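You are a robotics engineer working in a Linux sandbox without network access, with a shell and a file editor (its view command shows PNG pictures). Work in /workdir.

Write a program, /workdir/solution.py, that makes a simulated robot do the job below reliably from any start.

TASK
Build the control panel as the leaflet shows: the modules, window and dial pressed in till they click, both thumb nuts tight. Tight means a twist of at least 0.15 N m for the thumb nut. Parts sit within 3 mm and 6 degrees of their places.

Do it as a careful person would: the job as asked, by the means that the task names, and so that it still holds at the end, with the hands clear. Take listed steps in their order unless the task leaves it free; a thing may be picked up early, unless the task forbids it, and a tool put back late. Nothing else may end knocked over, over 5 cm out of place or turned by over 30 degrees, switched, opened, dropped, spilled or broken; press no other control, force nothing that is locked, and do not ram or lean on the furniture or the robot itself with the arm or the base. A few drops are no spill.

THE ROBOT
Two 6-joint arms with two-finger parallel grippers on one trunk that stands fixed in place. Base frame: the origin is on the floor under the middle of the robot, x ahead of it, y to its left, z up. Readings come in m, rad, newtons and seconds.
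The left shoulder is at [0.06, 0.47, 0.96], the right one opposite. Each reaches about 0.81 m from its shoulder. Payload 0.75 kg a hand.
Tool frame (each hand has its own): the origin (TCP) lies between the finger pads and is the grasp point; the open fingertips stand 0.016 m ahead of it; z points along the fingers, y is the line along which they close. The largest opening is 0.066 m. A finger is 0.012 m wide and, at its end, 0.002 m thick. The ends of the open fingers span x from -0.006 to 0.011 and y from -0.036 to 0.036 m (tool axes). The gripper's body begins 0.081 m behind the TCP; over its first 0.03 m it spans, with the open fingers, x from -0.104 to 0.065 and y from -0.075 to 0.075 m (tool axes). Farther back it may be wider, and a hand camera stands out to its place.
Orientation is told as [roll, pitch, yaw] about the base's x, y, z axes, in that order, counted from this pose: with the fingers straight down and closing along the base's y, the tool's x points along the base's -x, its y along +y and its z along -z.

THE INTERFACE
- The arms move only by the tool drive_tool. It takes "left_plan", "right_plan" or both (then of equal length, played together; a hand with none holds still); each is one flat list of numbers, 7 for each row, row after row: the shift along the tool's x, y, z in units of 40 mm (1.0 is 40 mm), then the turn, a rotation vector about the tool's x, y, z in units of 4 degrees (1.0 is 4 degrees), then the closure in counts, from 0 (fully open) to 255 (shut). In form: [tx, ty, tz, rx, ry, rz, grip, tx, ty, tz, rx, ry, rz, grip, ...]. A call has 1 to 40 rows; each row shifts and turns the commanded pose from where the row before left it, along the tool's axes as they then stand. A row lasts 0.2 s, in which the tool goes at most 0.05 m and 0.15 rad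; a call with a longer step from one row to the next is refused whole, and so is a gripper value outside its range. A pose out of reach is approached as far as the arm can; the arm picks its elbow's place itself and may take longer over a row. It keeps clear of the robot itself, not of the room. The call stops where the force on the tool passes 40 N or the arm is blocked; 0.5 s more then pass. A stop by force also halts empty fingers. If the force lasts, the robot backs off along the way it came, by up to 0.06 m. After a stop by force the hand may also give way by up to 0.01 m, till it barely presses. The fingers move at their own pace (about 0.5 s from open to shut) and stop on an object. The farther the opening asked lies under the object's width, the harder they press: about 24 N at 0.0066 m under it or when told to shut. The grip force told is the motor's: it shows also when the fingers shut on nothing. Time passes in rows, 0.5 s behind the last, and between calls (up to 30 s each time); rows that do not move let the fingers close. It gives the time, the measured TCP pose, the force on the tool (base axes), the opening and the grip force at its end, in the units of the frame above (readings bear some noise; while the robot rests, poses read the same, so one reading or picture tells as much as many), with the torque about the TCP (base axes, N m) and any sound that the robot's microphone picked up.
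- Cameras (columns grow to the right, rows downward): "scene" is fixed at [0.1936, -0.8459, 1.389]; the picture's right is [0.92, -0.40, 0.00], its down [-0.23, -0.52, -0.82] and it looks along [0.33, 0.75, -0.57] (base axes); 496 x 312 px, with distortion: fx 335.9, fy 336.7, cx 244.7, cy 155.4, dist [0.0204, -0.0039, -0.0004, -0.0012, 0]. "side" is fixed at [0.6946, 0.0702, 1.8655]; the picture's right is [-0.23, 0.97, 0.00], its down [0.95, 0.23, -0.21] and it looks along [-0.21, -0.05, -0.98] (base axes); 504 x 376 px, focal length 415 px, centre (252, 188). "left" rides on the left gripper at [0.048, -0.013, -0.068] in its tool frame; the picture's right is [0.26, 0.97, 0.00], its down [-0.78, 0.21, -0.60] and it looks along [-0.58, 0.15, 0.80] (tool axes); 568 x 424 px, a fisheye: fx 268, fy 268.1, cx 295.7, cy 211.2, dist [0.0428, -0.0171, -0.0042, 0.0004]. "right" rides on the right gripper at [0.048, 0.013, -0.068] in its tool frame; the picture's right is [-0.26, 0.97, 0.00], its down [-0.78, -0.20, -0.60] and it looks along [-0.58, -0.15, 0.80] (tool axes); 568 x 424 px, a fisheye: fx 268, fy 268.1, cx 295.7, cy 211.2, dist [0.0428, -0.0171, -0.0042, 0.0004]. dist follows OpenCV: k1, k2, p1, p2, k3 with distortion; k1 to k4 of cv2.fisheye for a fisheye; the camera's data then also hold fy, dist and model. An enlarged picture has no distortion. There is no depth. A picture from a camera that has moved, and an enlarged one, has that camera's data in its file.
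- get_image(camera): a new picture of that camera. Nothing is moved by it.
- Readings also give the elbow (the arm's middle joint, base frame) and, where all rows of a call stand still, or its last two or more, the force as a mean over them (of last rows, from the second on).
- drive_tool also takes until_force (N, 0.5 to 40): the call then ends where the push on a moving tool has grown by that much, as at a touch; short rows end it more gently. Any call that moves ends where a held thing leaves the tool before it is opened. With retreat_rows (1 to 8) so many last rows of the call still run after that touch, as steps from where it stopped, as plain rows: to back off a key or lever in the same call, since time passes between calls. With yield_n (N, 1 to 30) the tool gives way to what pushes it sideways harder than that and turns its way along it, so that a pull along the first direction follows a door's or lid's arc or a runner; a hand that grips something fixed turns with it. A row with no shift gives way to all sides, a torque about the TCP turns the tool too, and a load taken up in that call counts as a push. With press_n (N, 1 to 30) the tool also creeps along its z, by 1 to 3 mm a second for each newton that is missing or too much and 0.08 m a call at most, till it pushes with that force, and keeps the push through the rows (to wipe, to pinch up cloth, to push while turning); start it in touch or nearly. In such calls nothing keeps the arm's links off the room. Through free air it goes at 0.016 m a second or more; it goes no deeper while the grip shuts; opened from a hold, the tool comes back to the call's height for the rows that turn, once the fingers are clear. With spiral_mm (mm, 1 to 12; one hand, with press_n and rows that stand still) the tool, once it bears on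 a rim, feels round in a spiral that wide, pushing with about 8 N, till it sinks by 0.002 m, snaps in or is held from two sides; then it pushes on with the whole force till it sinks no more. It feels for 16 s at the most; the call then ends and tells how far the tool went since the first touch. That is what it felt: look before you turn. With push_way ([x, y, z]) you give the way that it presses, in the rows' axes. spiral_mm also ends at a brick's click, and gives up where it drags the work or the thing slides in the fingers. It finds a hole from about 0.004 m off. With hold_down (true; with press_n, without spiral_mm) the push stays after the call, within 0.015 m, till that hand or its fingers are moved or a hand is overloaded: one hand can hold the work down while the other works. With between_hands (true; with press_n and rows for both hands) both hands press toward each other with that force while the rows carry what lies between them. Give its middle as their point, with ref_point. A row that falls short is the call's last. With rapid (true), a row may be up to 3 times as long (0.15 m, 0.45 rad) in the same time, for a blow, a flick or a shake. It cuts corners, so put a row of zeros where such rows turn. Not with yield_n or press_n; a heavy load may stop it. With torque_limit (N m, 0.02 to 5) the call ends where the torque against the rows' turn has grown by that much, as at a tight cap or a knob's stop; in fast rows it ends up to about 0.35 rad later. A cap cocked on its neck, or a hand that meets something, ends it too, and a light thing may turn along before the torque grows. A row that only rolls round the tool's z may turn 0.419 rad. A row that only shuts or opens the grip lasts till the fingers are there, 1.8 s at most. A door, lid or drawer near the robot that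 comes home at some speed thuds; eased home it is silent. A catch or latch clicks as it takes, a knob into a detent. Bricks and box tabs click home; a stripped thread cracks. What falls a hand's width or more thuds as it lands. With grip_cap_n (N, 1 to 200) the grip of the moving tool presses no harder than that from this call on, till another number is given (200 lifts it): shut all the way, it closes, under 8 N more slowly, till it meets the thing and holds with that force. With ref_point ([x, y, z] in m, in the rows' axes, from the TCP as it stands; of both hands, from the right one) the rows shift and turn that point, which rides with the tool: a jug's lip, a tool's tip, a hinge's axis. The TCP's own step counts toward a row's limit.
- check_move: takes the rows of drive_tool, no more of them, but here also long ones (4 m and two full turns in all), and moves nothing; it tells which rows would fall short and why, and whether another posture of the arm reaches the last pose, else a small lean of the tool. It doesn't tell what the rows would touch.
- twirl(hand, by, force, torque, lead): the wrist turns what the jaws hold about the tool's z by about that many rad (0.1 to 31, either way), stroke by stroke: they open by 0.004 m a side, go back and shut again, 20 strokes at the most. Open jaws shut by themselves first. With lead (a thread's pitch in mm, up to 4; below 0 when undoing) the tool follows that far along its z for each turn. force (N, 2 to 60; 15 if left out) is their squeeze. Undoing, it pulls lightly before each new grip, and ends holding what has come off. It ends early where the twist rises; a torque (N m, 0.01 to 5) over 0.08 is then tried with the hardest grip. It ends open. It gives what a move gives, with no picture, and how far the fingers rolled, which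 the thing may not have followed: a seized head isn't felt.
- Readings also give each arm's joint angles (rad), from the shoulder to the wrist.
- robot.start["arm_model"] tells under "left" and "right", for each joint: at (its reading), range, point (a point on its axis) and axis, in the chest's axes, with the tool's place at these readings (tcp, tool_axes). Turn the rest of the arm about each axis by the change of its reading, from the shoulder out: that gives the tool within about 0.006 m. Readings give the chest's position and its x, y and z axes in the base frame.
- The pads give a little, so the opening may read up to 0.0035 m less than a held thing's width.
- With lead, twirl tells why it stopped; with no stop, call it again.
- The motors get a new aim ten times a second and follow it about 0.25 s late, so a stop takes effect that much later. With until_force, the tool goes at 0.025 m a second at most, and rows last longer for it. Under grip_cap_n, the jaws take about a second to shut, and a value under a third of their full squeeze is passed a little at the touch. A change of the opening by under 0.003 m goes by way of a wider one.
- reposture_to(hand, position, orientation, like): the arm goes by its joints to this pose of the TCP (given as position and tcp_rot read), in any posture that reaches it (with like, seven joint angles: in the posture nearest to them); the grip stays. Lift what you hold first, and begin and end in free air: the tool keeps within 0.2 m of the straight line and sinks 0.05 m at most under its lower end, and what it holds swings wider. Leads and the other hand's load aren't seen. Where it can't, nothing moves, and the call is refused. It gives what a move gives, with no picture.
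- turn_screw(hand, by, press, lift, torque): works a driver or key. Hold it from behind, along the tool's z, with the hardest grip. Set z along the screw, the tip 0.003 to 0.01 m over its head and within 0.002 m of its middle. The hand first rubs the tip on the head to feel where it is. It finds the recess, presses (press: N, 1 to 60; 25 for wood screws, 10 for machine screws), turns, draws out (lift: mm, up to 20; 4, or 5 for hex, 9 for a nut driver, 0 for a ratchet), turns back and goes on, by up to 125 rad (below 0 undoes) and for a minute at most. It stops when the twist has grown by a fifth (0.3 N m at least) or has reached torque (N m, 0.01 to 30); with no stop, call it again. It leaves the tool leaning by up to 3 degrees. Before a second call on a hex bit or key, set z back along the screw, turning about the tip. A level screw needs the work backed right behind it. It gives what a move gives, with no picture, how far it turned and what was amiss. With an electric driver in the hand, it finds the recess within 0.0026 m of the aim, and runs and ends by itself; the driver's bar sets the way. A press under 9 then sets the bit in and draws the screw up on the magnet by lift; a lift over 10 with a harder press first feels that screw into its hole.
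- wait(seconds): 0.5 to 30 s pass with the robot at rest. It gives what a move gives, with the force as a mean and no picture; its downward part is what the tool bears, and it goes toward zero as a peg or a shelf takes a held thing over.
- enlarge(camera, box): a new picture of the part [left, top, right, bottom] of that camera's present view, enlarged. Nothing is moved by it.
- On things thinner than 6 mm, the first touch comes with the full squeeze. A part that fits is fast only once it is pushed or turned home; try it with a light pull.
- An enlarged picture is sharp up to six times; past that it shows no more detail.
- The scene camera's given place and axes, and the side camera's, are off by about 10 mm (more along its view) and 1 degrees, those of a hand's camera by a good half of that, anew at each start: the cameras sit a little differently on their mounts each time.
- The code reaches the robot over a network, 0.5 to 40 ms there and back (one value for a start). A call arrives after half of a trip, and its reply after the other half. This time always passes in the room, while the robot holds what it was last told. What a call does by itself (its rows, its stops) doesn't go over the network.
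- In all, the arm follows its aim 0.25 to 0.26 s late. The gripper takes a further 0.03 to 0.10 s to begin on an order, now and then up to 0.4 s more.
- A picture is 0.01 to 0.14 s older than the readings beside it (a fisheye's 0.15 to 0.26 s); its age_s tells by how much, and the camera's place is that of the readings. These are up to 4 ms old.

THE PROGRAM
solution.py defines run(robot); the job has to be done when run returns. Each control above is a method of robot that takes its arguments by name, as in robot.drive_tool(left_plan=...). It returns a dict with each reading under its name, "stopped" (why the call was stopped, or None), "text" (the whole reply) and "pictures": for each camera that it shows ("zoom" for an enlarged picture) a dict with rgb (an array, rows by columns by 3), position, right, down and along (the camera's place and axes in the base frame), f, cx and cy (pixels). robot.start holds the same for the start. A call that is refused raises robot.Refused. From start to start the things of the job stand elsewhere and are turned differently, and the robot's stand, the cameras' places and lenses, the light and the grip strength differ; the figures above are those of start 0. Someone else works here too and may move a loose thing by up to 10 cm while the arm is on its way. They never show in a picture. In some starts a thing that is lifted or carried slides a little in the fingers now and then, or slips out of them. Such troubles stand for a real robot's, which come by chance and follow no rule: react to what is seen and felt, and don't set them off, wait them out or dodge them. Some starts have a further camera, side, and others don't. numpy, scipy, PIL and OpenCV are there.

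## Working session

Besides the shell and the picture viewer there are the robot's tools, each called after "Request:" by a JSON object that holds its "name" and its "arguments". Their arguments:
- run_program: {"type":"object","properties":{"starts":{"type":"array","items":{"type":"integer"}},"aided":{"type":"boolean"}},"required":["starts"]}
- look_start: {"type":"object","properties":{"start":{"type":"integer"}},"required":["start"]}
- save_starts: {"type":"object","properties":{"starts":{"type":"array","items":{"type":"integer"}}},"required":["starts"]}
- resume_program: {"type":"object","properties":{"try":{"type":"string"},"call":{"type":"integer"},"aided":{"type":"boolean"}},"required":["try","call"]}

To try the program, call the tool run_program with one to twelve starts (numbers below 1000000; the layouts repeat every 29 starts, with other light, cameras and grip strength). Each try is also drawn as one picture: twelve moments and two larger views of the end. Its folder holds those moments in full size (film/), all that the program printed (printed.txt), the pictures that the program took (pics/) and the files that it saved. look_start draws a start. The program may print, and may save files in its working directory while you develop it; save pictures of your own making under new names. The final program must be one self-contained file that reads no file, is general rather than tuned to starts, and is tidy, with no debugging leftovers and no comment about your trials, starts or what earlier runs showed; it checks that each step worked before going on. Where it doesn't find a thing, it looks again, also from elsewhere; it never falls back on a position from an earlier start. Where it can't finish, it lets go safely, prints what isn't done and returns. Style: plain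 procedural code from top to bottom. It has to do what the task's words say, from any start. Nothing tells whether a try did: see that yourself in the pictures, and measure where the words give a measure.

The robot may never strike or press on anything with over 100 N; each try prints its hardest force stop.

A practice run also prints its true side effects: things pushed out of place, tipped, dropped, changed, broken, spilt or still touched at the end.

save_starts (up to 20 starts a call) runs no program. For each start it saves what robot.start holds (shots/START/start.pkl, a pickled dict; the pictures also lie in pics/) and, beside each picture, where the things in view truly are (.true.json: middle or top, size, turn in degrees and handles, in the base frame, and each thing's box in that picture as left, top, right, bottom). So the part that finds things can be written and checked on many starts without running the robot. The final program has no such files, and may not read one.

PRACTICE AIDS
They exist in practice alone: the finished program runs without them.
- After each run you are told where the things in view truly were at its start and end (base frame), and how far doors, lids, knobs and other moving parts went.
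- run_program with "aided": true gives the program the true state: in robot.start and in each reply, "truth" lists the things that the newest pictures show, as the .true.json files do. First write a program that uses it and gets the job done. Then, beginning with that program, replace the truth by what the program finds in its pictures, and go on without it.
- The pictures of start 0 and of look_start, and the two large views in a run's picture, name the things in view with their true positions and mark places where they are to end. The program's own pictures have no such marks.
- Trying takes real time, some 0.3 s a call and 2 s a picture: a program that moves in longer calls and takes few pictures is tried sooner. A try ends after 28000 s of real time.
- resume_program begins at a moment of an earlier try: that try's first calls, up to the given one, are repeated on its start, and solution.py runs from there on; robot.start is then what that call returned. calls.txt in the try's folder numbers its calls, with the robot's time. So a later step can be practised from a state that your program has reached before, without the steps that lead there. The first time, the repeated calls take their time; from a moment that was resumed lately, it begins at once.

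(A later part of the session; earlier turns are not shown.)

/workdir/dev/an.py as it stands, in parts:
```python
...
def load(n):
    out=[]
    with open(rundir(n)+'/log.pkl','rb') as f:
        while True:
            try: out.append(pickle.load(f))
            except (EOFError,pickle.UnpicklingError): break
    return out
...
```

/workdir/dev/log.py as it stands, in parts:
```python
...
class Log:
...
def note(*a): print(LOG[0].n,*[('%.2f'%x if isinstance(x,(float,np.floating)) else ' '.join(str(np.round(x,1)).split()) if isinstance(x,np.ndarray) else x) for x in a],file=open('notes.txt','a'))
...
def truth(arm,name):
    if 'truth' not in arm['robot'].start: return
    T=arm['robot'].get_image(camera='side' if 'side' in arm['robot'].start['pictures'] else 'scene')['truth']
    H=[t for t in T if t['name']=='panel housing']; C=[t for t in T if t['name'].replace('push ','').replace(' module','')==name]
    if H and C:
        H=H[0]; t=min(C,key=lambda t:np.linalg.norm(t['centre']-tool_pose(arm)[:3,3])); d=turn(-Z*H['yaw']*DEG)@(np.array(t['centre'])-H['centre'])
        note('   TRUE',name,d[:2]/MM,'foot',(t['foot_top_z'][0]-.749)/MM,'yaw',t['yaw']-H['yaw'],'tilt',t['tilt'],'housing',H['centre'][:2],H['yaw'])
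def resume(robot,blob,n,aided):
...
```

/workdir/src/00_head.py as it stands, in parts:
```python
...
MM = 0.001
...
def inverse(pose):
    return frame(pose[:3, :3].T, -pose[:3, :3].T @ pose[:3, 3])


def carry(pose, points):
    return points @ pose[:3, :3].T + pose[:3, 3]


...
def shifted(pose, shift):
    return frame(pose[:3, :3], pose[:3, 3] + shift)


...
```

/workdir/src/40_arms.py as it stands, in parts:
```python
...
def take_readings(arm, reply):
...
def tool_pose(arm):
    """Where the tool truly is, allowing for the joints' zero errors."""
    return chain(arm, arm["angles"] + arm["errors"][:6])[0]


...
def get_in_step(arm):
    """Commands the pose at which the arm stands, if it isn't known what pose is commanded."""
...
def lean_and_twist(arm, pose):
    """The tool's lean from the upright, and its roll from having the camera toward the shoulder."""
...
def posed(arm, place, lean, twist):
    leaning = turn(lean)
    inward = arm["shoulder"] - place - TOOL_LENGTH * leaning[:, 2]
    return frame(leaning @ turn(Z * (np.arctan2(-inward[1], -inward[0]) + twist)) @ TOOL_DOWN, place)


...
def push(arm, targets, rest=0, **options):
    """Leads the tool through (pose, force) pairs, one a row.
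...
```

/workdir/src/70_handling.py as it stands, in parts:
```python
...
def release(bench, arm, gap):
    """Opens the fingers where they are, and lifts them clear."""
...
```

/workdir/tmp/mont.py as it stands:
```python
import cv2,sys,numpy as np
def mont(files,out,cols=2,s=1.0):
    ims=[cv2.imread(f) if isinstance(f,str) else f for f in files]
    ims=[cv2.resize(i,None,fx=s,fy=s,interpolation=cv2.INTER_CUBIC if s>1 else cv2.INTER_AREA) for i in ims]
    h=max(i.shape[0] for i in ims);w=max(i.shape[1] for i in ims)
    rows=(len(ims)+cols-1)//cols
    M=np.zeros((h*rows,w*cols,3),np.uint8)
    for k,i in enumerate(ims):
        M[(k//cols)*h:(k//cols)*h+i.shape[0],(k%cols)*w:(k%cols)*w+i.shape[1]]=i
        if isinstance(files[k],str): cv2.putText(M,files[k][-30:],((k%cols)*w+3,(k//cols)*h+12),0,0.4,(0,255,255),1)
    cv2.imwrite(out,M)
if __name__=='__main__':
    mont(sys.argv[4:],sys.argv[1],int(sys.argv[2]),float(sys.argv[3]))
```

```bash
cd /workdir; cat dev/e14.py; cat mkres.py res.py; cat dev/rp.py; cat n.sh v.py
```

```text
def run(robot):
    robot = Log(robot); bench=resume(robot,BLOB,241,True); arm=bench['arms'][1]
    take_readings(arm,robot.start); arm['grip']=255; arm['in step']=False; get_in_step(arm)
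    nut=[t for t in things_named(bench,'thumb nut')][0]; spot=np.array([2,0,12.5])*MM
    axis=carry(tool_pose(arm),np.array([4.7,0,12.5])*MM); twist=lean_and_twist(arm,tool_pose(arm))[1]; hold=np.array([4.7,0,12.5])*MM
    def at(t,h):
        P=posed(arm,axis,np.zeros(3),t); return shifted(P,axis-carry(P,h))
    for stroke in range(10):
        stop=False
        while twist>-2.7 and not stop:
            ts=np.arange(twist,max(twist-1.45,-2.8),-.14)[1:]
            if not len(ts): break
            twist=ts[-1]
            r=push(arm,[(at(t,hold),-3*Z) for t in ts],torque_limit=.2)
            axis[2]=carry(tool_pose(arm),hold)[2]
            note('turn',stroke,twist,(carry(tool_pose(arm),hold)-axis)[:2]/MM,axis[2]/MM,'tq',np.array(r['left_torque'])*10,arm['lag'][5]*1e3,r['left_ft_force'][2],r['stopped']); stop=r['stopped']
        if stop:
            r=robot.wait(seconds=1); note('rest',r['left_torque']); truth(arm,'fascia')
            twist=lean_and_twist(arm,tool_pose(arm))[1]
            for k in range(6):
                twist-=.02; r=push(arm,[(at(twist,hold),-3*Z)],2); note('more',lean_and_twist(arm,tool_pose(arm))[1]-twist,r['left_torque'],arm['lag'][5]*1e3)
        relax(arm); set_gap(arm,.036); drive(arm,[],2); get_in_step(arm)
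        push(arm,[(shifted(at(t,spot),3*MM*Z),0*Z) for t in np.linspace(twist,2.8,16)],2,rapid=True); twist=2.8
        view=look(arm,axis,.035); s,P=recognise(view,nut,[frame(None,axis-9*MM*Z)],8); show(view,NUT,P,(),s)
        note('nut',s,P[:3,3]/MM,P[:3,2]/DEG); truth(arm,'fascia'); axis=P[:3,3]+10*MM*Z
        approach(arm,at(twist,spot),1.2); set_gap(arm,0); drive(arm,[],3); hold=carry(inverse(tool_pose(arm)),axis)*[1,0,0]+12.5*MM*Z; axis=carry(tool_pose(arm),hold)
        if stop and bench.get('stopped'): break
        bench['stopped']=stop
    release(bench,arm,.036); park(arm)
import sys,base64,glob
run,start,call,f=sys.argv[1:5]
s=''.join(open(x).read() for x in sorted(glob.glob('/workdir/src/*.py')))+open('/workdir/dev/log.py').read()+open(f).read()
s+='\nBLOB=%r\n'%base64.b64encode(open('/workdir/runs/%03d_start%s/state%04d.pkl'%(int(run),start,int(call)),'rb').read())
open('/workdir/solution.py','w').write(s)
# usage: res.py RUN START CALL  -> solution.py that resumes there
import sys,pickle,base64,glob,numpy as np,os
os.system('sh /workdir/build.sh')
r,s,n=map(int,sys.argv[1:4]); b=pickle.load(open('/workdir/runs/%03d_start%d/state%04d.pkl'%(r,s,n),'rb'))
for a in b['arms']: a['lens']=dict(a['lens'],rgb=np.zeros((424,568,0)))
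k=sum(t['seat'] is not None for t in b['things'])-1
t=open('/workdir/solution.py').read()
a=t.index('    bench = take_stock(robot)\n'); e=t.index('    bench["begun"] = True')
t=t[:a]+'    bench = resume(robot,%r,%d,%r)\n'%(base64.b64encode(pickle.dumps(b)),n,len(sys.argv)<5)+t[e:].replace('for number in range(len(STEPS))','for number in range(%d,len(STEPS))'%k)
open('/workdir/solution.py','w').write(t)
# replay helpers: from rp import * ; view(run,n), state(run,n), draw(), sheet()
import sys; sys.path.insert(0,'/workdir/dev')
import an,glob,pickle,types
from an import callpic,rundir,load
globals().update(an.lib()); U=np.repeat([MM,DEG],3); np.set_printoptions(precision=1,suppress=True,linewidth=200)
G=fit.__globals__; G['note']=lambda *a:None; G['show']=lambda *a:None; G['U']=U
def state(run,n):
    fs=sorted(glob.glob(rundir(run)+'/state*.pkl')); f=([fs[0]]+[f for f in fs if int(f[-8:-4])<=n])[-1]; b=pickle.load(open(f,'rb'))
    b['things']=[dict(KINDS[t['name']],**t) for t in b['things']]; return b
def full(b):
    K=b['station']; F=b['fixtures']=ground(K,MAP_SPOTS).astype(np.float32); stamp(F,STATION,K); stamp(F,LEAFLET,K@LEAFLET_STAND); return b
def view_of(run,n):
    p=callpic(run,n); L=an._L[run]; name=L[n][1]['camera']; a=[a for a in state(run,n)['arms'] if a['name']==name][0]
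    r=[c[2] for c in L[:n] if 'left_position' in c[2]][-1]; a.setdefault('sounds',[]); take_readings(a,r)
    a['robot']=types.SimpleNamespace(enlarge=lambda **k:{'pictures':{'zoom':p}}); v=look(a,[.5,0,.75],.1); v['target']=on_level(v,np.array([v['free'].shape[::-1]])/2,.757)[0]; v['arm']=a; return v
def shown(run):
    o={}
    with open(rundir(run)+'/shown.pkl','rb') as f:
        while True:
            try: n,k,p,ot,s=pickle.load(f); o[n]=(k,p,[(KINDS[a]['model'],b) for a,b in ot],s)
            except EOFError: return o
IM=[]
def draw(v,model,pose,text='',others=(),crop=100):
    im=(255*(np.clip(v['smooth'],0,255)/255)**.7).astype(np.uint8)[...,::-1].copy()
    if model:
        for u in outline(v,model,pose,others,limit=900)['pixels']: cv2.circle(im,tuple(int(x) for x in np.round(u*16)),12,(255,0,255),-1,cv2.LINE_AA,4)
    h,w=im.shape[:2]; i,j=h*(100-crop)//200,w*(100-crop)//200; IM.append((im[i:h-i,j:w-j],text))
def sheet(S=230):
    ims=[]
    for im,t in IM:
        k=S/max(im.shape[:2]); im=cv2.resize(im,(int(im.shape[1]*k),int(im.shape[0]*k)),interpolation=cv2.INTER_AREA); cv2.putText(im,t,(2,12),0,.45,(0,255,255),1); ims.append(np.pad(im,((0,S-im.shape[0]),(0,S-im.shape[1]),(0,0))))
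    c=min(len(ims),1400//S); ims+=[ims[0]*0]*(-len(ims)%c); cv2.imwrite('/workdir/tmp/a.png',np.vstack([np.hstack(ims[i:i+c]) for i in range(0,len(ims),c)]))
#!/bin/sh
# n.sh RUN START FROM TO [grep-pattern]
f=$(printf "/workdir/runs/%03d_start%d/notes.txt" $1 $2)
awk -v a=$3 -v b=$4 '$1>=a && $1<=b' $f | grep -E "${5:-.}" | sed 's/  */ /g; s/\[ /[/g; s/ \]/]/g; s/\. / /g; s/\.\]/]/g' | cut -c1-${W:-170}
# v.py RUN START n1 n2 ... : contact sheet of overlays (S size, s start, r run, c crop%)
import sys,cv2,os,numpy as np
r,s=map(int,sys.argv[1:3]); ims=[]; S=330; C=100; cv2.imwrite('/workdir/tmp/a.png',np.zeros((8,8)))
for a in sys.argv[3:]:
    if a[0]=='S': S=int(a[1:]); continue
    if a[0]=='s': s=int(a[1:]); continue
    if a[0]=='r': r=int(a[1:]); continue
    if a[0]=='c': C=int(a[1:]); continue
    f=[f for f in ['/workdir/runs/%03d_start%d/v%04d.jpg'%(r,s,int(a)+d) for d in (0,1,-1,2,-2,3,4,5)] if os.path.exists(f)]
    if not f: continue
    im=cv2.imread(f[0]); h,w=im.shape[:2]; i,j=h*(100-C)//200,w*(100-C)//200; im=im[i:h-i,j:w-j]
    k=S/max(im.shape[:2]); im=cv2.resize(im,(int(im.shape[1]*k),int(im.shape[0]*k)),interpolation=cv2.INTER_AREA)
    if C<100: cv2.putText(im,f[0][-8:-4],(2,12),0,.45,(0,255,255),1)
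    ims.append(np.pad(im,((0,S-im.shape[0]),(0,S-im.shape[1]),(0,0))))
c=min(len(ims),1400//S); ims+=[ims[0]*0]*(-len(ims)%c); cv2.imwrite('/workdir/tmp/a.png',np.vstack([np.hstack(ims[i:i+c]) for i in range(0,len(ims),c)]))
```

```bash
cd /workdir; ls runs | tr '\n' ' '; W=200 ./n.sh 25 3 0 999 | grep -v approach | tail -75
```

```text
003_start0 004_start0 005_start0 005_start1 005_start2 005_start3 006_start16 006_start20 006_start21 007_start0 008_start0 008_start10 008_start7 009_start0 010_start0 011_start0 012_start0 013_start0 014_start0 014_start3 015_start1 015_start10 015_start12 015_start16 015_start2 015_start20 015_start21 015_start25 015_start27 015_start4 015_start7 015_start9 016_start3 017_start3 018_start13 018_start3 018_start6 019_start28 019_start3 020_start13 020_start3 020_start6 021_start3 021_start6 022_start0 022_start13 022_start7 023_start13 023_start3 023_start6 024_start3 025_start3 242 in step [0.5 -7.3 3 -0.1 -2.8 1.3]
243 turn 0 -1.37 [0.1 0.4] 792.93 tq [-1.5 -2.3 1.9] -11.19 -3.50 None
244 turn 0 -2.77 [0.7 0.2] 792.83 tq [1.3 -0.4 1.4] -8.95 -2.00 None
248 nut 0.88 [513.7 350.5 785.5] [-0.4 0.5 57.3]
249 TRUE fascia [-1 0] foot 20.00 yaw 0.00 tilt 0 housing [0.517, 0.204] -89.00
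254 turn 1 1.40 [0.6 0.4] 794.25 tq [-0.8 -3.2 1.4] -9.19 3.20 None
255 turn 1 -0.00 [0.5 -0.7] 793.86 tq [-2.3 -0.2 2.1] -7.60 4.50 None
256 turn 1 -1.40 [-0.6 -1.3] 793.83 tq [-0.5 0.9 1.8] -12.19 -0.30 None
257 turn 1 -2.66 [-1.3 -0.7] 793.58 tq [-0.7 0.5 2.1] -10.31 -0.40 None
261 nut 0.86 [513.1 351.1 784.4] [-0.4 0.4 57.3]
262 TRUE fascia [-0 -1] foot 20.00 yaw -1.00 tilt 0 housing [0.517, 0.205] -88.00
266 turn 2 1.40 [1.3 0.1] 793.87 tq [0.1 -0.5 1.5] -11.12 3.50 None
267 turn 2 -0.00 [1.5 -0.4] 793.59 tq [-1.1 -0.4 1] -8.11 4.50 None
268 turn 2 -1.40 [0.7 -1.2] 793.45 tq [-0.3 -1.6 1.3] -14.17 3.50 None
269 turn 2 -2.66 [0.1 -0.8] 793.29 tq [-0.3 0.2 1] -5.55 1.80 None
273 nut 0.88 [514 352.6 783.8] [-0.4 0.3 57.3]
274 TRUE fascia [-1 0] foot 20.00 yaw 0.00 tilt 0 housing [0.517, 0.206] -89.00
278 turn 3 1.40 [1.1 0.4] 793.55 tq [1.5 2.6 0.9] -9.59 4.60 None
279 turn 3 -0.00 [0.9 -0.8] 793.41 tq [-0.7 -1.2 1.2] -12.80 4.30 None
280 turn 3 -1.40 [-0.1 -1.5] 793.14 tq [0 0.3 1.1] -12.62 0.60 None
281 turn 3 -2.66 [-1.1 -0.4] 792.92 tq [-0.9 1.5 1.6] -11.81 -0.90 None
285 nut 0.83 [514.2 354.7 782.7] [-0.4 0.1 57.3]
286 TRUE fascia [0 0] foot 20.00 yaw 0.00 tilt 0 housing [0.517, 0.208] -89.00
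289 turn 4 1.40 [1.8 0.4] 793.06 tq [-0.3 -1.9 0.9] -9.99 4.60 None
290 turn 4 -0.00 [2.4 -0.7] 792.61 tq [-0.4 -2.1 0.6] -7.40 4.10 None
291 turn 4 -1.40 [0.5 -1.5] 792.65 tq [-0.3 -3 1] -11.44 -2.80 None
292 turn 4 -2.66 [-0.6 -0.5] 792.11 tq [0.5 1.6 1.1] -8.18 -1.80 None
296 nut 0.86 [514.6 355.8 782.1] [-0.4 0.2 57.3]
297 TRUE fascia [0 0] foot 20.00 yaw 0.00 tilt 0 housing [0.517, 0.209] -89.00
303 turn 5 1.40 [1.2 0.1] 792.45 tq [0.4 2.5 1.1] -8.20 5.20 None
304 turn 5 -0.00 [1.6 -0.7] 792.22 tq [-1.2 0.9 1.1] -7.70 4.40 None
305 turn 5 -1.40 [0.2 -1.1] 791.95 tq [-0.7 -1.4 1.5] -14.30 5.10 None
306 turn 5 -2.66 [-0.1 -0.6] 791.52 tq [0.9 2.4 1.6] -13.34 4.30 None
310 nut 0.86 [515.1 357.3 781.1] [-0.6 -0.1 57.3]
311 TRUE fascia [0 0] foot 20.00 yaw 0.00 tilt 0 housing [0.517, 0.21] -89.00
316 turn 6 1.40 [1.9 0.9] 791.81 tq [0.5 -0.5 1.6] -14.47 2.90 None
317 turn 6 -0.00 [1.2 -0.9] 791.45 tq [-0.8 0.6 0.9] -14.26 7.00 None
318 turn 6 -1.40 [-0.8 -2.3] 791.09 tq [-1.2 -2.2 1.8] -9.46 6.60 None
319 turn 6 -2.66 [-2 -0.8] 790.82 tq [-0.2 -1.1 1.3] -15.25 9.70 None
323 nut 0.89 [514.9 358.9 780.3] [-0.4 0.2 57.3]
324 TRUE fascia [1 -0] foot 20.00 yaw 0.00 tilt 0 housing [0.517, 0.212] -89.00
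328 turn 7 1.40 [1.4 0.7] 789.32 tq [0.6 -1 1] -14.96 4.90 None
329 turn 7 -0.00 [2.6 -0.9] 789.04 tq [0.3 1.3 2.7] -14.64 5.00 None
330 turn 7 -1.40 [1.3 6.1] 787.77 tq [-0.2 2 3.5] -23.32 0.40 None
331 TEXT stopped in row 9 (left hand): the held thing left the tool; the commanded pose is now the measured one
```

```bash
cd /workdir; ls runs/025_start3 | head -30; cat runs/025_start3/printed.txt | head; ls runs/025_start3/film; ls tmp | head -50
```

```text
calls.txt
film
film.png
log.pkl
notes.txt
pics
printed.txt
shown.pkl
solution.py
v0248.jpg
v0261.jpg
v0273.jpg
v0285.jpg
v0296.jpg
v0310.jpg
v0323.jpg
Traceback (most recent call last):
  File "solution.py", line 2018, in run
    r=push(arm,[(at(t,hold),-3*Z) for t in ts],torque_limit=.2)
  File "solution.py", line 812, in push
    return drive(arm, aims, rest, **options)
  File "solution.py", line 747, in drive
00_360s.png
01_376s.png
02_397s.png
03_397s.png
04_397s.png
05_417s.png
06_437s.png
07_457s.png
08_479s.png
09_479s.png
10_500s.png
11_517s.png
a.png
b.png
c.png
mont.py
o0
o1
s7.pkl
```

View /workdir/runs/025_start3/film.png

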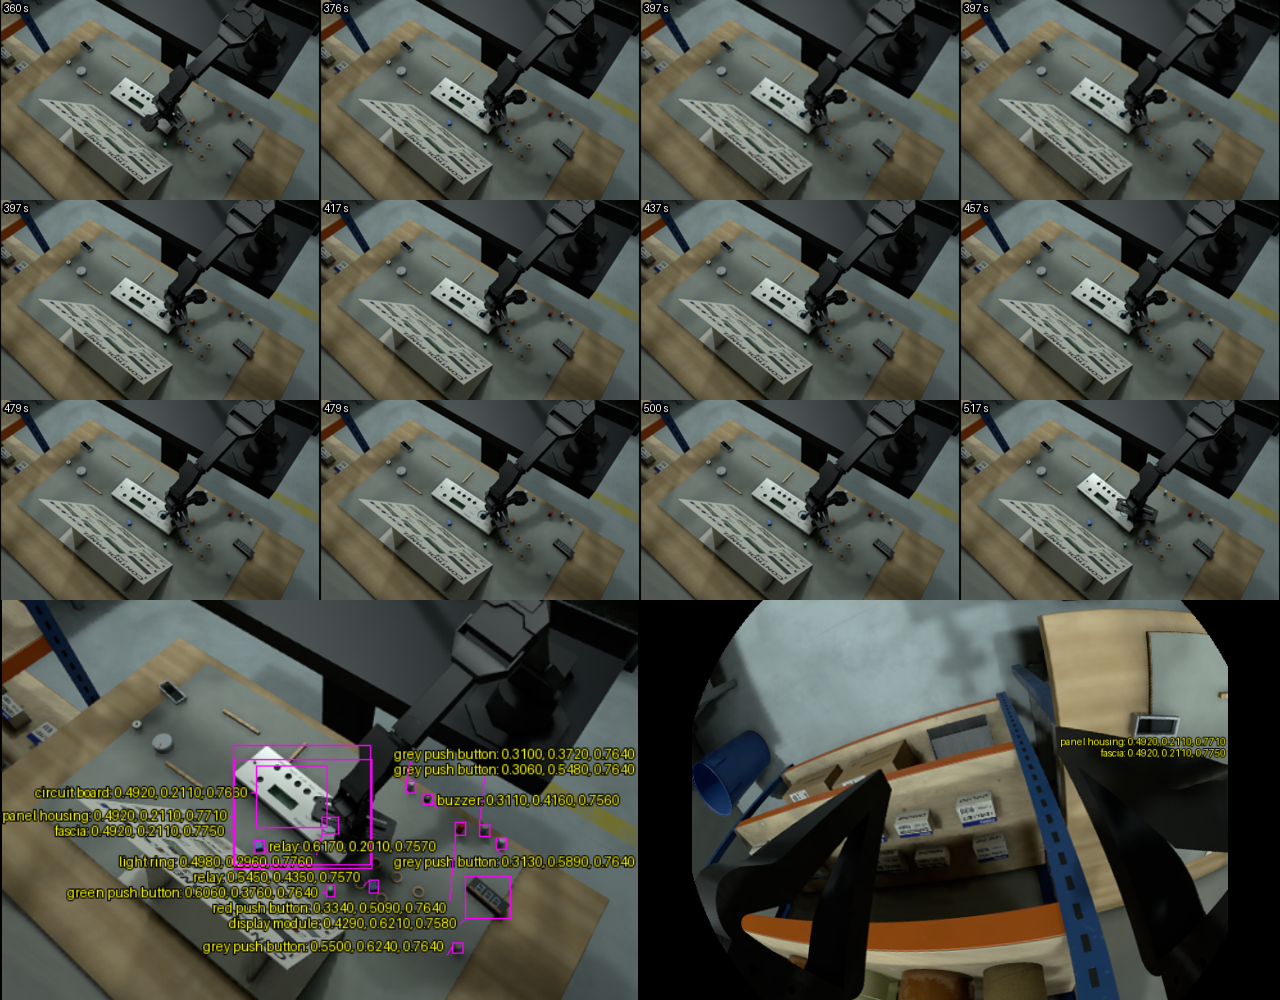

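```bash
cd /workdir; tail -12 runs/025_start3/calls.txt | cut -c1-150; cat > dev/e15.py <<'E'


def run(robot):
    robot = Log(robot); bench=resume(robot,BLOB,327,True); arm=bench['arms'][1]
    take_readings(arm,robot.start); arm['grip']=255; arm['in step']=False; get_in_step(arm)
    axis=np.array([514.9,358.9,790.3])*MM; twist=lean_and_twist(arm,tool_pose(arm))[1]
    hold=carry(inverse(tool_pose(arm)),axis)*[1,0,0]+12.5*MM*Z; axis=carry(tool_pose(arm),hold); note(hold/MM,arm['gap']/MM)
    def at(t,h):
        P=posed(arm,axis,np.zeros(3),t); return shifted(P,axis-carry(P,h))
    for k in range(24):
        twist-=.2
        try: r=push(arm,[(at(twist+.1,hold),-FORCE*Z),(at(twist,hold),-FORCE*Z)])
        except RuntimeError as e: note(str(e)); get_in_step(arm); continue
        axis[2]=carry(tool_pose(arm),hold)[2]
        note('turn',twist,(carry(tool_pose(arm),hold)-axis)[:2]/MM,axis[2]/MM,'tq',np.array(r['left_torque'])*10,arm['lag'][5]*1e3,r['left_ft_force'][2],arm['gap']/MM)
        if k%4==3: truth(arm,'fascia')
    release(bench,arm,.036); truth(arm,'fascia')
FORCE=10
E
python3 mkres.py 23 3 225 dev/e15.py
```

```text
320 494.5 s drive_tool
321 495.4 s drive_tool
322 499.5 s drive_tool
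323 499.5 s enlarge
324 499.6 s get_image
325 500.5 s drive_tool
326 501.2 s drive_tool
327 502.6 s drive_tool
328 506.7 s drive_tool
329 510.0 s drive_tool
330 513.8 s drive_tool
331 516.8 s drive_tool
```

Request:
{"name": "resume_program", "arguments": {"try": "025_start3", "call": 327, "aided": true}}

```text
start 3: the program ran to its end; ended at 529 s after 35 calls; force stops 0; side effects: none; picture: runs/026_start3/film.png
truly, at the start (base frame, m): panel housing middle [0.527, 0.202, 0.771], turned -90.0 degrees; circuit board middle [0.392, 0.206, 0.767], turned -90.0 degrees; grey push button middle [0.313, 0.589, 0.764], turned -159.0 degrees; grey push button middle [0.306, 0.548, 0.764], turned -28.0 degrees; grey push button middle [0.31, 0.372, 0.764], turned 176.0 degrees; grey push button middle [0.55, 0.624, 0.764], turned -59.0 degrees; green push button middle [0.606, 0.376, 0.764], turned -121.0 degrees; red push button middle [0.334, 0.509, 0.764], turned -179.0 degrees; light ring middle [0.575, 0.539, 0.754], turned -87.0 degrees; fascia middle [0.494, -0.046, 0.764], turned 0.0 degrees; display module middle [0.429, 0.621, 0.758], turned 82.0 degrees; selector switch middle [0.398, 0.525, 0.767], turned 101.0 degrees; relay middle [0.617, 0.201, 0.757], turned 49.0 degrees; relay middle [0.545, 0.435, 0.757], turned -136.0 degrees; coding plug middle [0.454, 0.402, 0.757], turned 165.0 degrees; buzzer middle [0.311, 0.416, 0.756], turned 149.0 degrees
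truly, at the end (base frame, m): panel housing middle [0.52, 0.211, 0.771], turned -90.0 degrees; circuit board middle [0.52, 0.212, 0.766], turned -90.0 degrees; grey push button middle [0.313, 0.589, 0.764], turned -159.0 degrees; grey push button middle [0.306, 0.548, 0.764], turned -28.0 degrees; grey push button middle [0.31, 0.372, 0.764], turned 176.0 degrees; grey push button middle [0.55, 0.624, 0.764], turned -59.0 degrees; green push button middle [0.606, 0.376, 0.764], turned -121.0 degrees; red push button middle [0.334, 0.509, 0.764], turned -179.0 degrees; light ring middle [0.52, 0.296, 0.776], turned -175.0 degrees; fascia middle [0.52, 0.211, 0.775], turned -91.0 degrees; display module middle [0.429, 0.621, 0.758], turned 82.0 degrees; selector switch middle [0.52, 0.297, 0.777], turned 90.0 degrees; relay middle [0.617, 0.201, 0.757], turned 49.0 degrees; relay middle [0.545, 0.435, 0.757], turned -136.0 degrees; coding plug middle [0.454, 0.402, 0.757], turned 165.0 degrees; buzzer middle [0.311, 0.416, 0.756], turned 149.0 degrees
```

```bash
cd /workdir; W=200 ./n.sh 26 3 0 999
```

```text
328 in step [0.2 -0.3 -0.2 -0 0.5 0.3]
328 [1.4 0 12.5] 20.80
329 turn 2.60 [0.4 0.4] 789.19 tq [0.7 -2.4 0.9] -10.33 14.70 20.80
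330 turn 2.40 [0.5 0.5] 789.11 tq [0.6 1.9 1.1] -6.48 15.90 20.80
331 turn 2.20 [0.8 0.7] 788.94 tq [0.2 1.6 1.5] -13.95 15.30 20.80
332 turn 2.00 [1 0.8] 788.92 tq [1.9 -0.3 0.7] -7.34 15.60 20.80
333 TRUE fascia [0 0] foot 20.00 yaw -1.00 tilt 0 housing [0.517, 0.214] -89.00
334 turn 1.80 [1.2 0.7] 789.31 tq [2 0.2 0.4] -3.49 12.50 20.80
335 turn 1.60 [1.4 0.7] 789.15 tq [-0.6 -0.5 1.5] -12.03 15.30 20.80
336 turn 1.40 [1.5 0.5] 789.13 tq [0.9 0.3 0.8] -11.05 14.80 20.80
337 turn 1.20 [1.5 0.5] 789.12 tq [0.6 -1.7 0.4] -11.86 14.70 20.80
338 TRUE fascia [0 0] foot 20.00 yaw -1.00 tilt 0 housing [0.517, 0.214] -89.00
339 turn 1.00 [1.5 0.3] 789.02 tq [0.9 -1.9 0.7] -10.89 14.00 20.80
340 turn 0.80 [1.6 0.2] 788.90 tq [0.2 -2.3 1.1] -7.56 12.70 20.80
341 turn 0.60 [1.5 0] 789.09 tq [1.6 1.4 1] -11.55 12.90 20.80
342 turn 0.40 [1.1 -0.3] 787.98 tq [0.9 -2.3 0.8] -8.83 13.10 20.70
343 TRUE fascia [0 0] foot 20.00 yaw -1.00 tilt 0 housing [0.517, 0.214] -89.00
344 turn 0.20 [0.3 -0.3] 786.34 tq [0 -0.1 2.2] -19.40 13.80 20.10
345 turn 0.00 [0.2 -0.3] 785.09 tq [1.7 0.8 2.5] -14.84 15.30 20.20
346 turn -0.20 [0.1 -0.1] 784.61 tq [-0.1 1.3 4.5] -24.34 14.60 20.40
347 turn -0.40 [-0.3 0.2] 783.16 tq [-1.3 -1.8 2.3] -22.99 12.70 20.70
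348 TRUE fascia [0 0] foot 20.00 yaw -1.00 tilt 0 housing [0.517, 0.214] -89.00
349 turn -0.60 [-0 0.1] 783.11 tq [1.3 2.7 2.5] -18.21 16.10 20.70
350 turn -0.80 [0.7 -0.7] 783.19 tq [-0.1 2.8 3.3] -16.84 14.30 20.70
351 turn -1.00 [0.9 -2.1] 783.32 tq [0 2.7 1.5] -13.98 12.80 20.10
352 turn -1.20 [0.7 -2.8] 783.08 tq [0.5 -0.6 2.4] -17.18 13.50 20.00
353 TRUE fascia [0 0] foot 20.00 yaw -1.00 tilt 0 housing [0.517, 0.214] -89.00
354 turn -1.40 [0.3 -3.3] 783.18 tq [1.2 -1.6 2.9] -17.44 14.00 20.00
355 turn -1.60 [-0.4 -3.3] 783.08 tq [-0.7 1.2 4.1] -23.54 14.20 20.00
356 turn -1.80 [-1 -2.9] 782.89 tq [2 3.8 4.2] -14.31 16.20 20.10
357 turn -2.00 [-1.3 -2.3] 783.00 tq [0.1 -3.5 4.6] -22.33 14.40 20.10
358 TRUE fascia [0 0] foot 20.00 yaw -1.00 tilt 0 housing [0.517, 0.214] -89.00
362 TRUE fascia [0 0] foot 20.00 yaw -1.00 tilt 0 housing [0.52, 0.211] -90.00
```

```bash
cd /workdir; cat > /tmp/h.py <<'E'
import sys; sys.path.insert(0,'/workdir/dev')
from an import load
import collections
C=collections.Counter()
for run in [(20,13),(20,3),(20,6),(21,3),(21,6),(23,13),(23,3),(23,6)]:
    L=load(run)
    for n,c in enumerate(L):
        if c[2].get('heard'): C[(c[0],str(c[2]['heard']))]+=1; 
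        if c[2].get('heard') and run[0]==23: print(run,n,c[0],c[2]['heard'],[l for l in c[2]['text'].split('\n') if 'hear' in l or 'sound' in l])
print(C)
print([c[2].keys() for c in L if c[0]=='enlarge'][0])
E
python3 /tmp/h.py; W=150 ./n.sh 23 3 140 185; W=150 ./n.sh 23 6 130 175
```

```text
(23, 13) 134 drive_tool snap ['heard: snap']
(23, 13) 151 drive_tool pop ['heard: pop']
(23, 3) 112 drive_tool snap ['heard: snap']
(23, 6) 115 drive_tool snap ['heard: snap']
(23, 6) 138 drive_tool pop ['heard: pop']
(23, 6) 141 drive_tool snap ['heard: snap']
Counter({('drive_tool', 'snap'): 5, ('drive_tool', 'pop'): 2})
dict_keys(['stopped', 'text', '0.49 times; it has an f, cx and cy of its own', 'truth', 'pictures'])
140 down 0 [-7.5 1.8 7.3 0.3 0.5 -0.2] 3.40
141 down 0 [-8.6 2.5 0.6 0.2 0.5 -0.2] 7.20
142 down 0 [-8.5 2.5 0.5 0.2 0.5 -0.2] 11.00
146 TRUE light ring [-86 -1.5] foot 22.00 yaw -34.00 tilt 0 housing [0.523, 0.202] -91.00
146 STEP 13 light ring 1 call 146 t=232 cpu=56
148 examine light ring left 0.66 [-0.6 -0.5 0.1] tilt 5.83 foot 20.15
150 examine light ring left 0.63 [-0.1 -1 0.5] tilt 7.18 foot 20.22
151 panel 0.91 [-4.6 1.5 0.4 -0.1 0.1 1.8]
151 seated? [-0.7 0 0.9 2.3 -6.9 0]
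151 plan left 0.25 lean 7.18 width 40.00 stretch 477.95
153 hover 0.59 [-0.3 -0.3 -0.5 1.6 1.7 5.4]
154 approach [0.3 2 2.2] [2 -11 -3 -4 6 4]
155 approach [0.4 1.3 0.9] [-9 -39 -14 -2 1 -6]
156 gap 37.50 40.00
158 hold 0.83 [-0.9 -0 -0.2 0.7 6.8 1.6]
158 seat cost 0.11 detour 2.86
160 hold 0.84 [0 -0 0.1 0.7 0.1 5.2]
161 panel 0.89 [-0.5 0 -0.5 0 -0.2 -0.3]
162 approach [1.7 1.1 2] [2 -10 -4 -2 -2 7]
163 approach [0.2 -0.2 -0.3] [-4 -37 -17 -2 -1 6]
164 slid [-0.9 0.4] [2.2 -1.1 -0.5] 7.10
165 slid [-0.9 0.4] [-2.3 0.5 -1.3] -4.60
166 slid [-0.9 0.4] [-4 0.3 -6] 1.80
167 down 0 [-6.2 1.3 7.7 0.5 0.9 -0.3] 2.30
168 down 0 [-7.9 1.7 0.7 0.6 1.3 -0.3] 6.40
169 down 0 [-7.5 1.6 0.4 0.6 1.2 -0.3] 9.90
173 TRUE light ring [-86 -0.5] foot 22.00 yaw -85.00 tilt 0 housing [0.519, 0.203] -89.00
173 STEP 13 light ring 2 call 173 t=264 cpu=59
175 examine light ring left 0.82 [0.3 -0.4 -0.2] tilt 0.04 foot 21.62
176 panel 0.91 [-4.8 1.2 0 -0 -0.1 1.7]
176 seated? [0.2 -0.2 0.3 0 0.1 0]
176 DONE light ring False 0
176 STEP 14 fascia 0 call 176 t=266 cpu=60
179 examine fascia right 0.98 [-8.6 -0.4 9.5] tilt 0.41 foot 8.82
179 plan left 9.02 lean 32.95 width 19.30 stretch 535.69
182 panel 0.96 [-1.5 1.5 -0.1 -0.1 -0.1 0.1]
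184 hover 0.97 [-2 -0.6 -0.8 -0.9 0.2 0.1]
185 approach [1.4 -0.8 2.2] [-6 -12 -10 -5 -12 3]
130 hold 0.81 [-0.5 0.2 -0.6 0.9 -0.1 3.5]
130 seat cost 0.96 detour 4.89
132 hold 0.83 [-0 -0.1 0.1 -0.9 -0.1 -3.1]
133 panel 0.86 [-0.7 -0.2 -0.2 -0.1 -0.1 -0]
134 approach [1.6 -2.7 3.4] [-3 -8 -11 -0 -1 -4]
135 approach [0.3 -1.9 2] [7 -9 -24 2 0 -3]
136 approach [-0.5 -0.3 0.4] [7 -21 -18 0 -1 9]
137 slid [0.7 -0.7] [-1.5 1.7 -0.8] 4.50
138 TEXT heard: pop
138 slid [0.7 -0.7] [3.5 -2.8 -3.6] 1.20
139 slid [0.7 -0.7] [1.3 -1.6 -9.1] -4.90
140 down 0 [-2 1.6 2.5 1 1.3 -0] 3.60
141 TEXT heard: snap
141 down 0 [-1.9 1.2 0.3 1 1.1 -0.1] 6.90
145 TRUE light ring [-85 -1] foot 22.00 yaw 73.00 tilt 0 housing [0.492, -0.047] -90.00
145 STEP 13 light ring 1 call 145 t=237 cpu=58
147 examine light ring left 0.81 [-1.2 0.2 0.2] tilt 0.12 foot 21.98
148 panel 0.88 [-1.5 1 -0.1 -0 -0.1 0.7]
148 seated? [-0.4 0.4 0.2 -0.1 0.2 0]
148 DONE light ring False 0
148 STEP 14 fascia 0 call 148 t=238 cpu=59
151 examine fascia right 0.99 [-0.1 -0.2 5.6] tilt 5.10 foot 0.70
151 plan right 2.29 lean 11.36 width 59.30 stretch 422.72
153 panel 0.92 [0.7 2.1 0.4 -0.1 -0.2 -0.1]
155 hover 0.96 [0.6 0.5 -0 0.1 -0.1 0]
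156 approach [-0.3 0.5 0.3] [-5 -7 0 6 -3 -9]
157 gap 59.00 59.30
159 hold 0.96 [0.3 0.2 -0 -0.1 -0.2 0.1]
159 seat cost 0.77 detour 4.94
161 hold 0.94 [-0.1 0 0 0.1 0 -0]
162 approach [1.9 0.4 1.8] [4 -8 -7 1 -1 -1]
163 approach [2.1 1.1 2.5] [-6 -10 -23 -4 -1 10]
164 approach [0.4 1.3 2] [-5 -30 -22 -1 -2 10]
166 slid [1 0] [-2.1 0.2 -0.5] 1.50
167 slid [1 0] [0.5 -0.9 -4.7] 1.30
168 slid [1 0] [1 -1 -9.2] -5.40
169 down 0 [-0.4 -1.5 -0.3 -0.5 0.5 0.2] 7.90
173 TRUE fascia [1 -1] foot 20.00 yaw 0.00 tilt 0 housing [0.492, -0.048] -90.00
173 STEP 14 fascia 1 call 173 t=278 cpu=61
175 examine fascia right 0.97 [-0.8 -1 0.4] tilt 0.05 foot 20.13
175 seated? [-1.1 -2.4 0.1 0.1 0.2 0.2]
175 DONE fascia False 0
175 STEP 15 thumb nut 0 call 175 t=283 cpu=61
```

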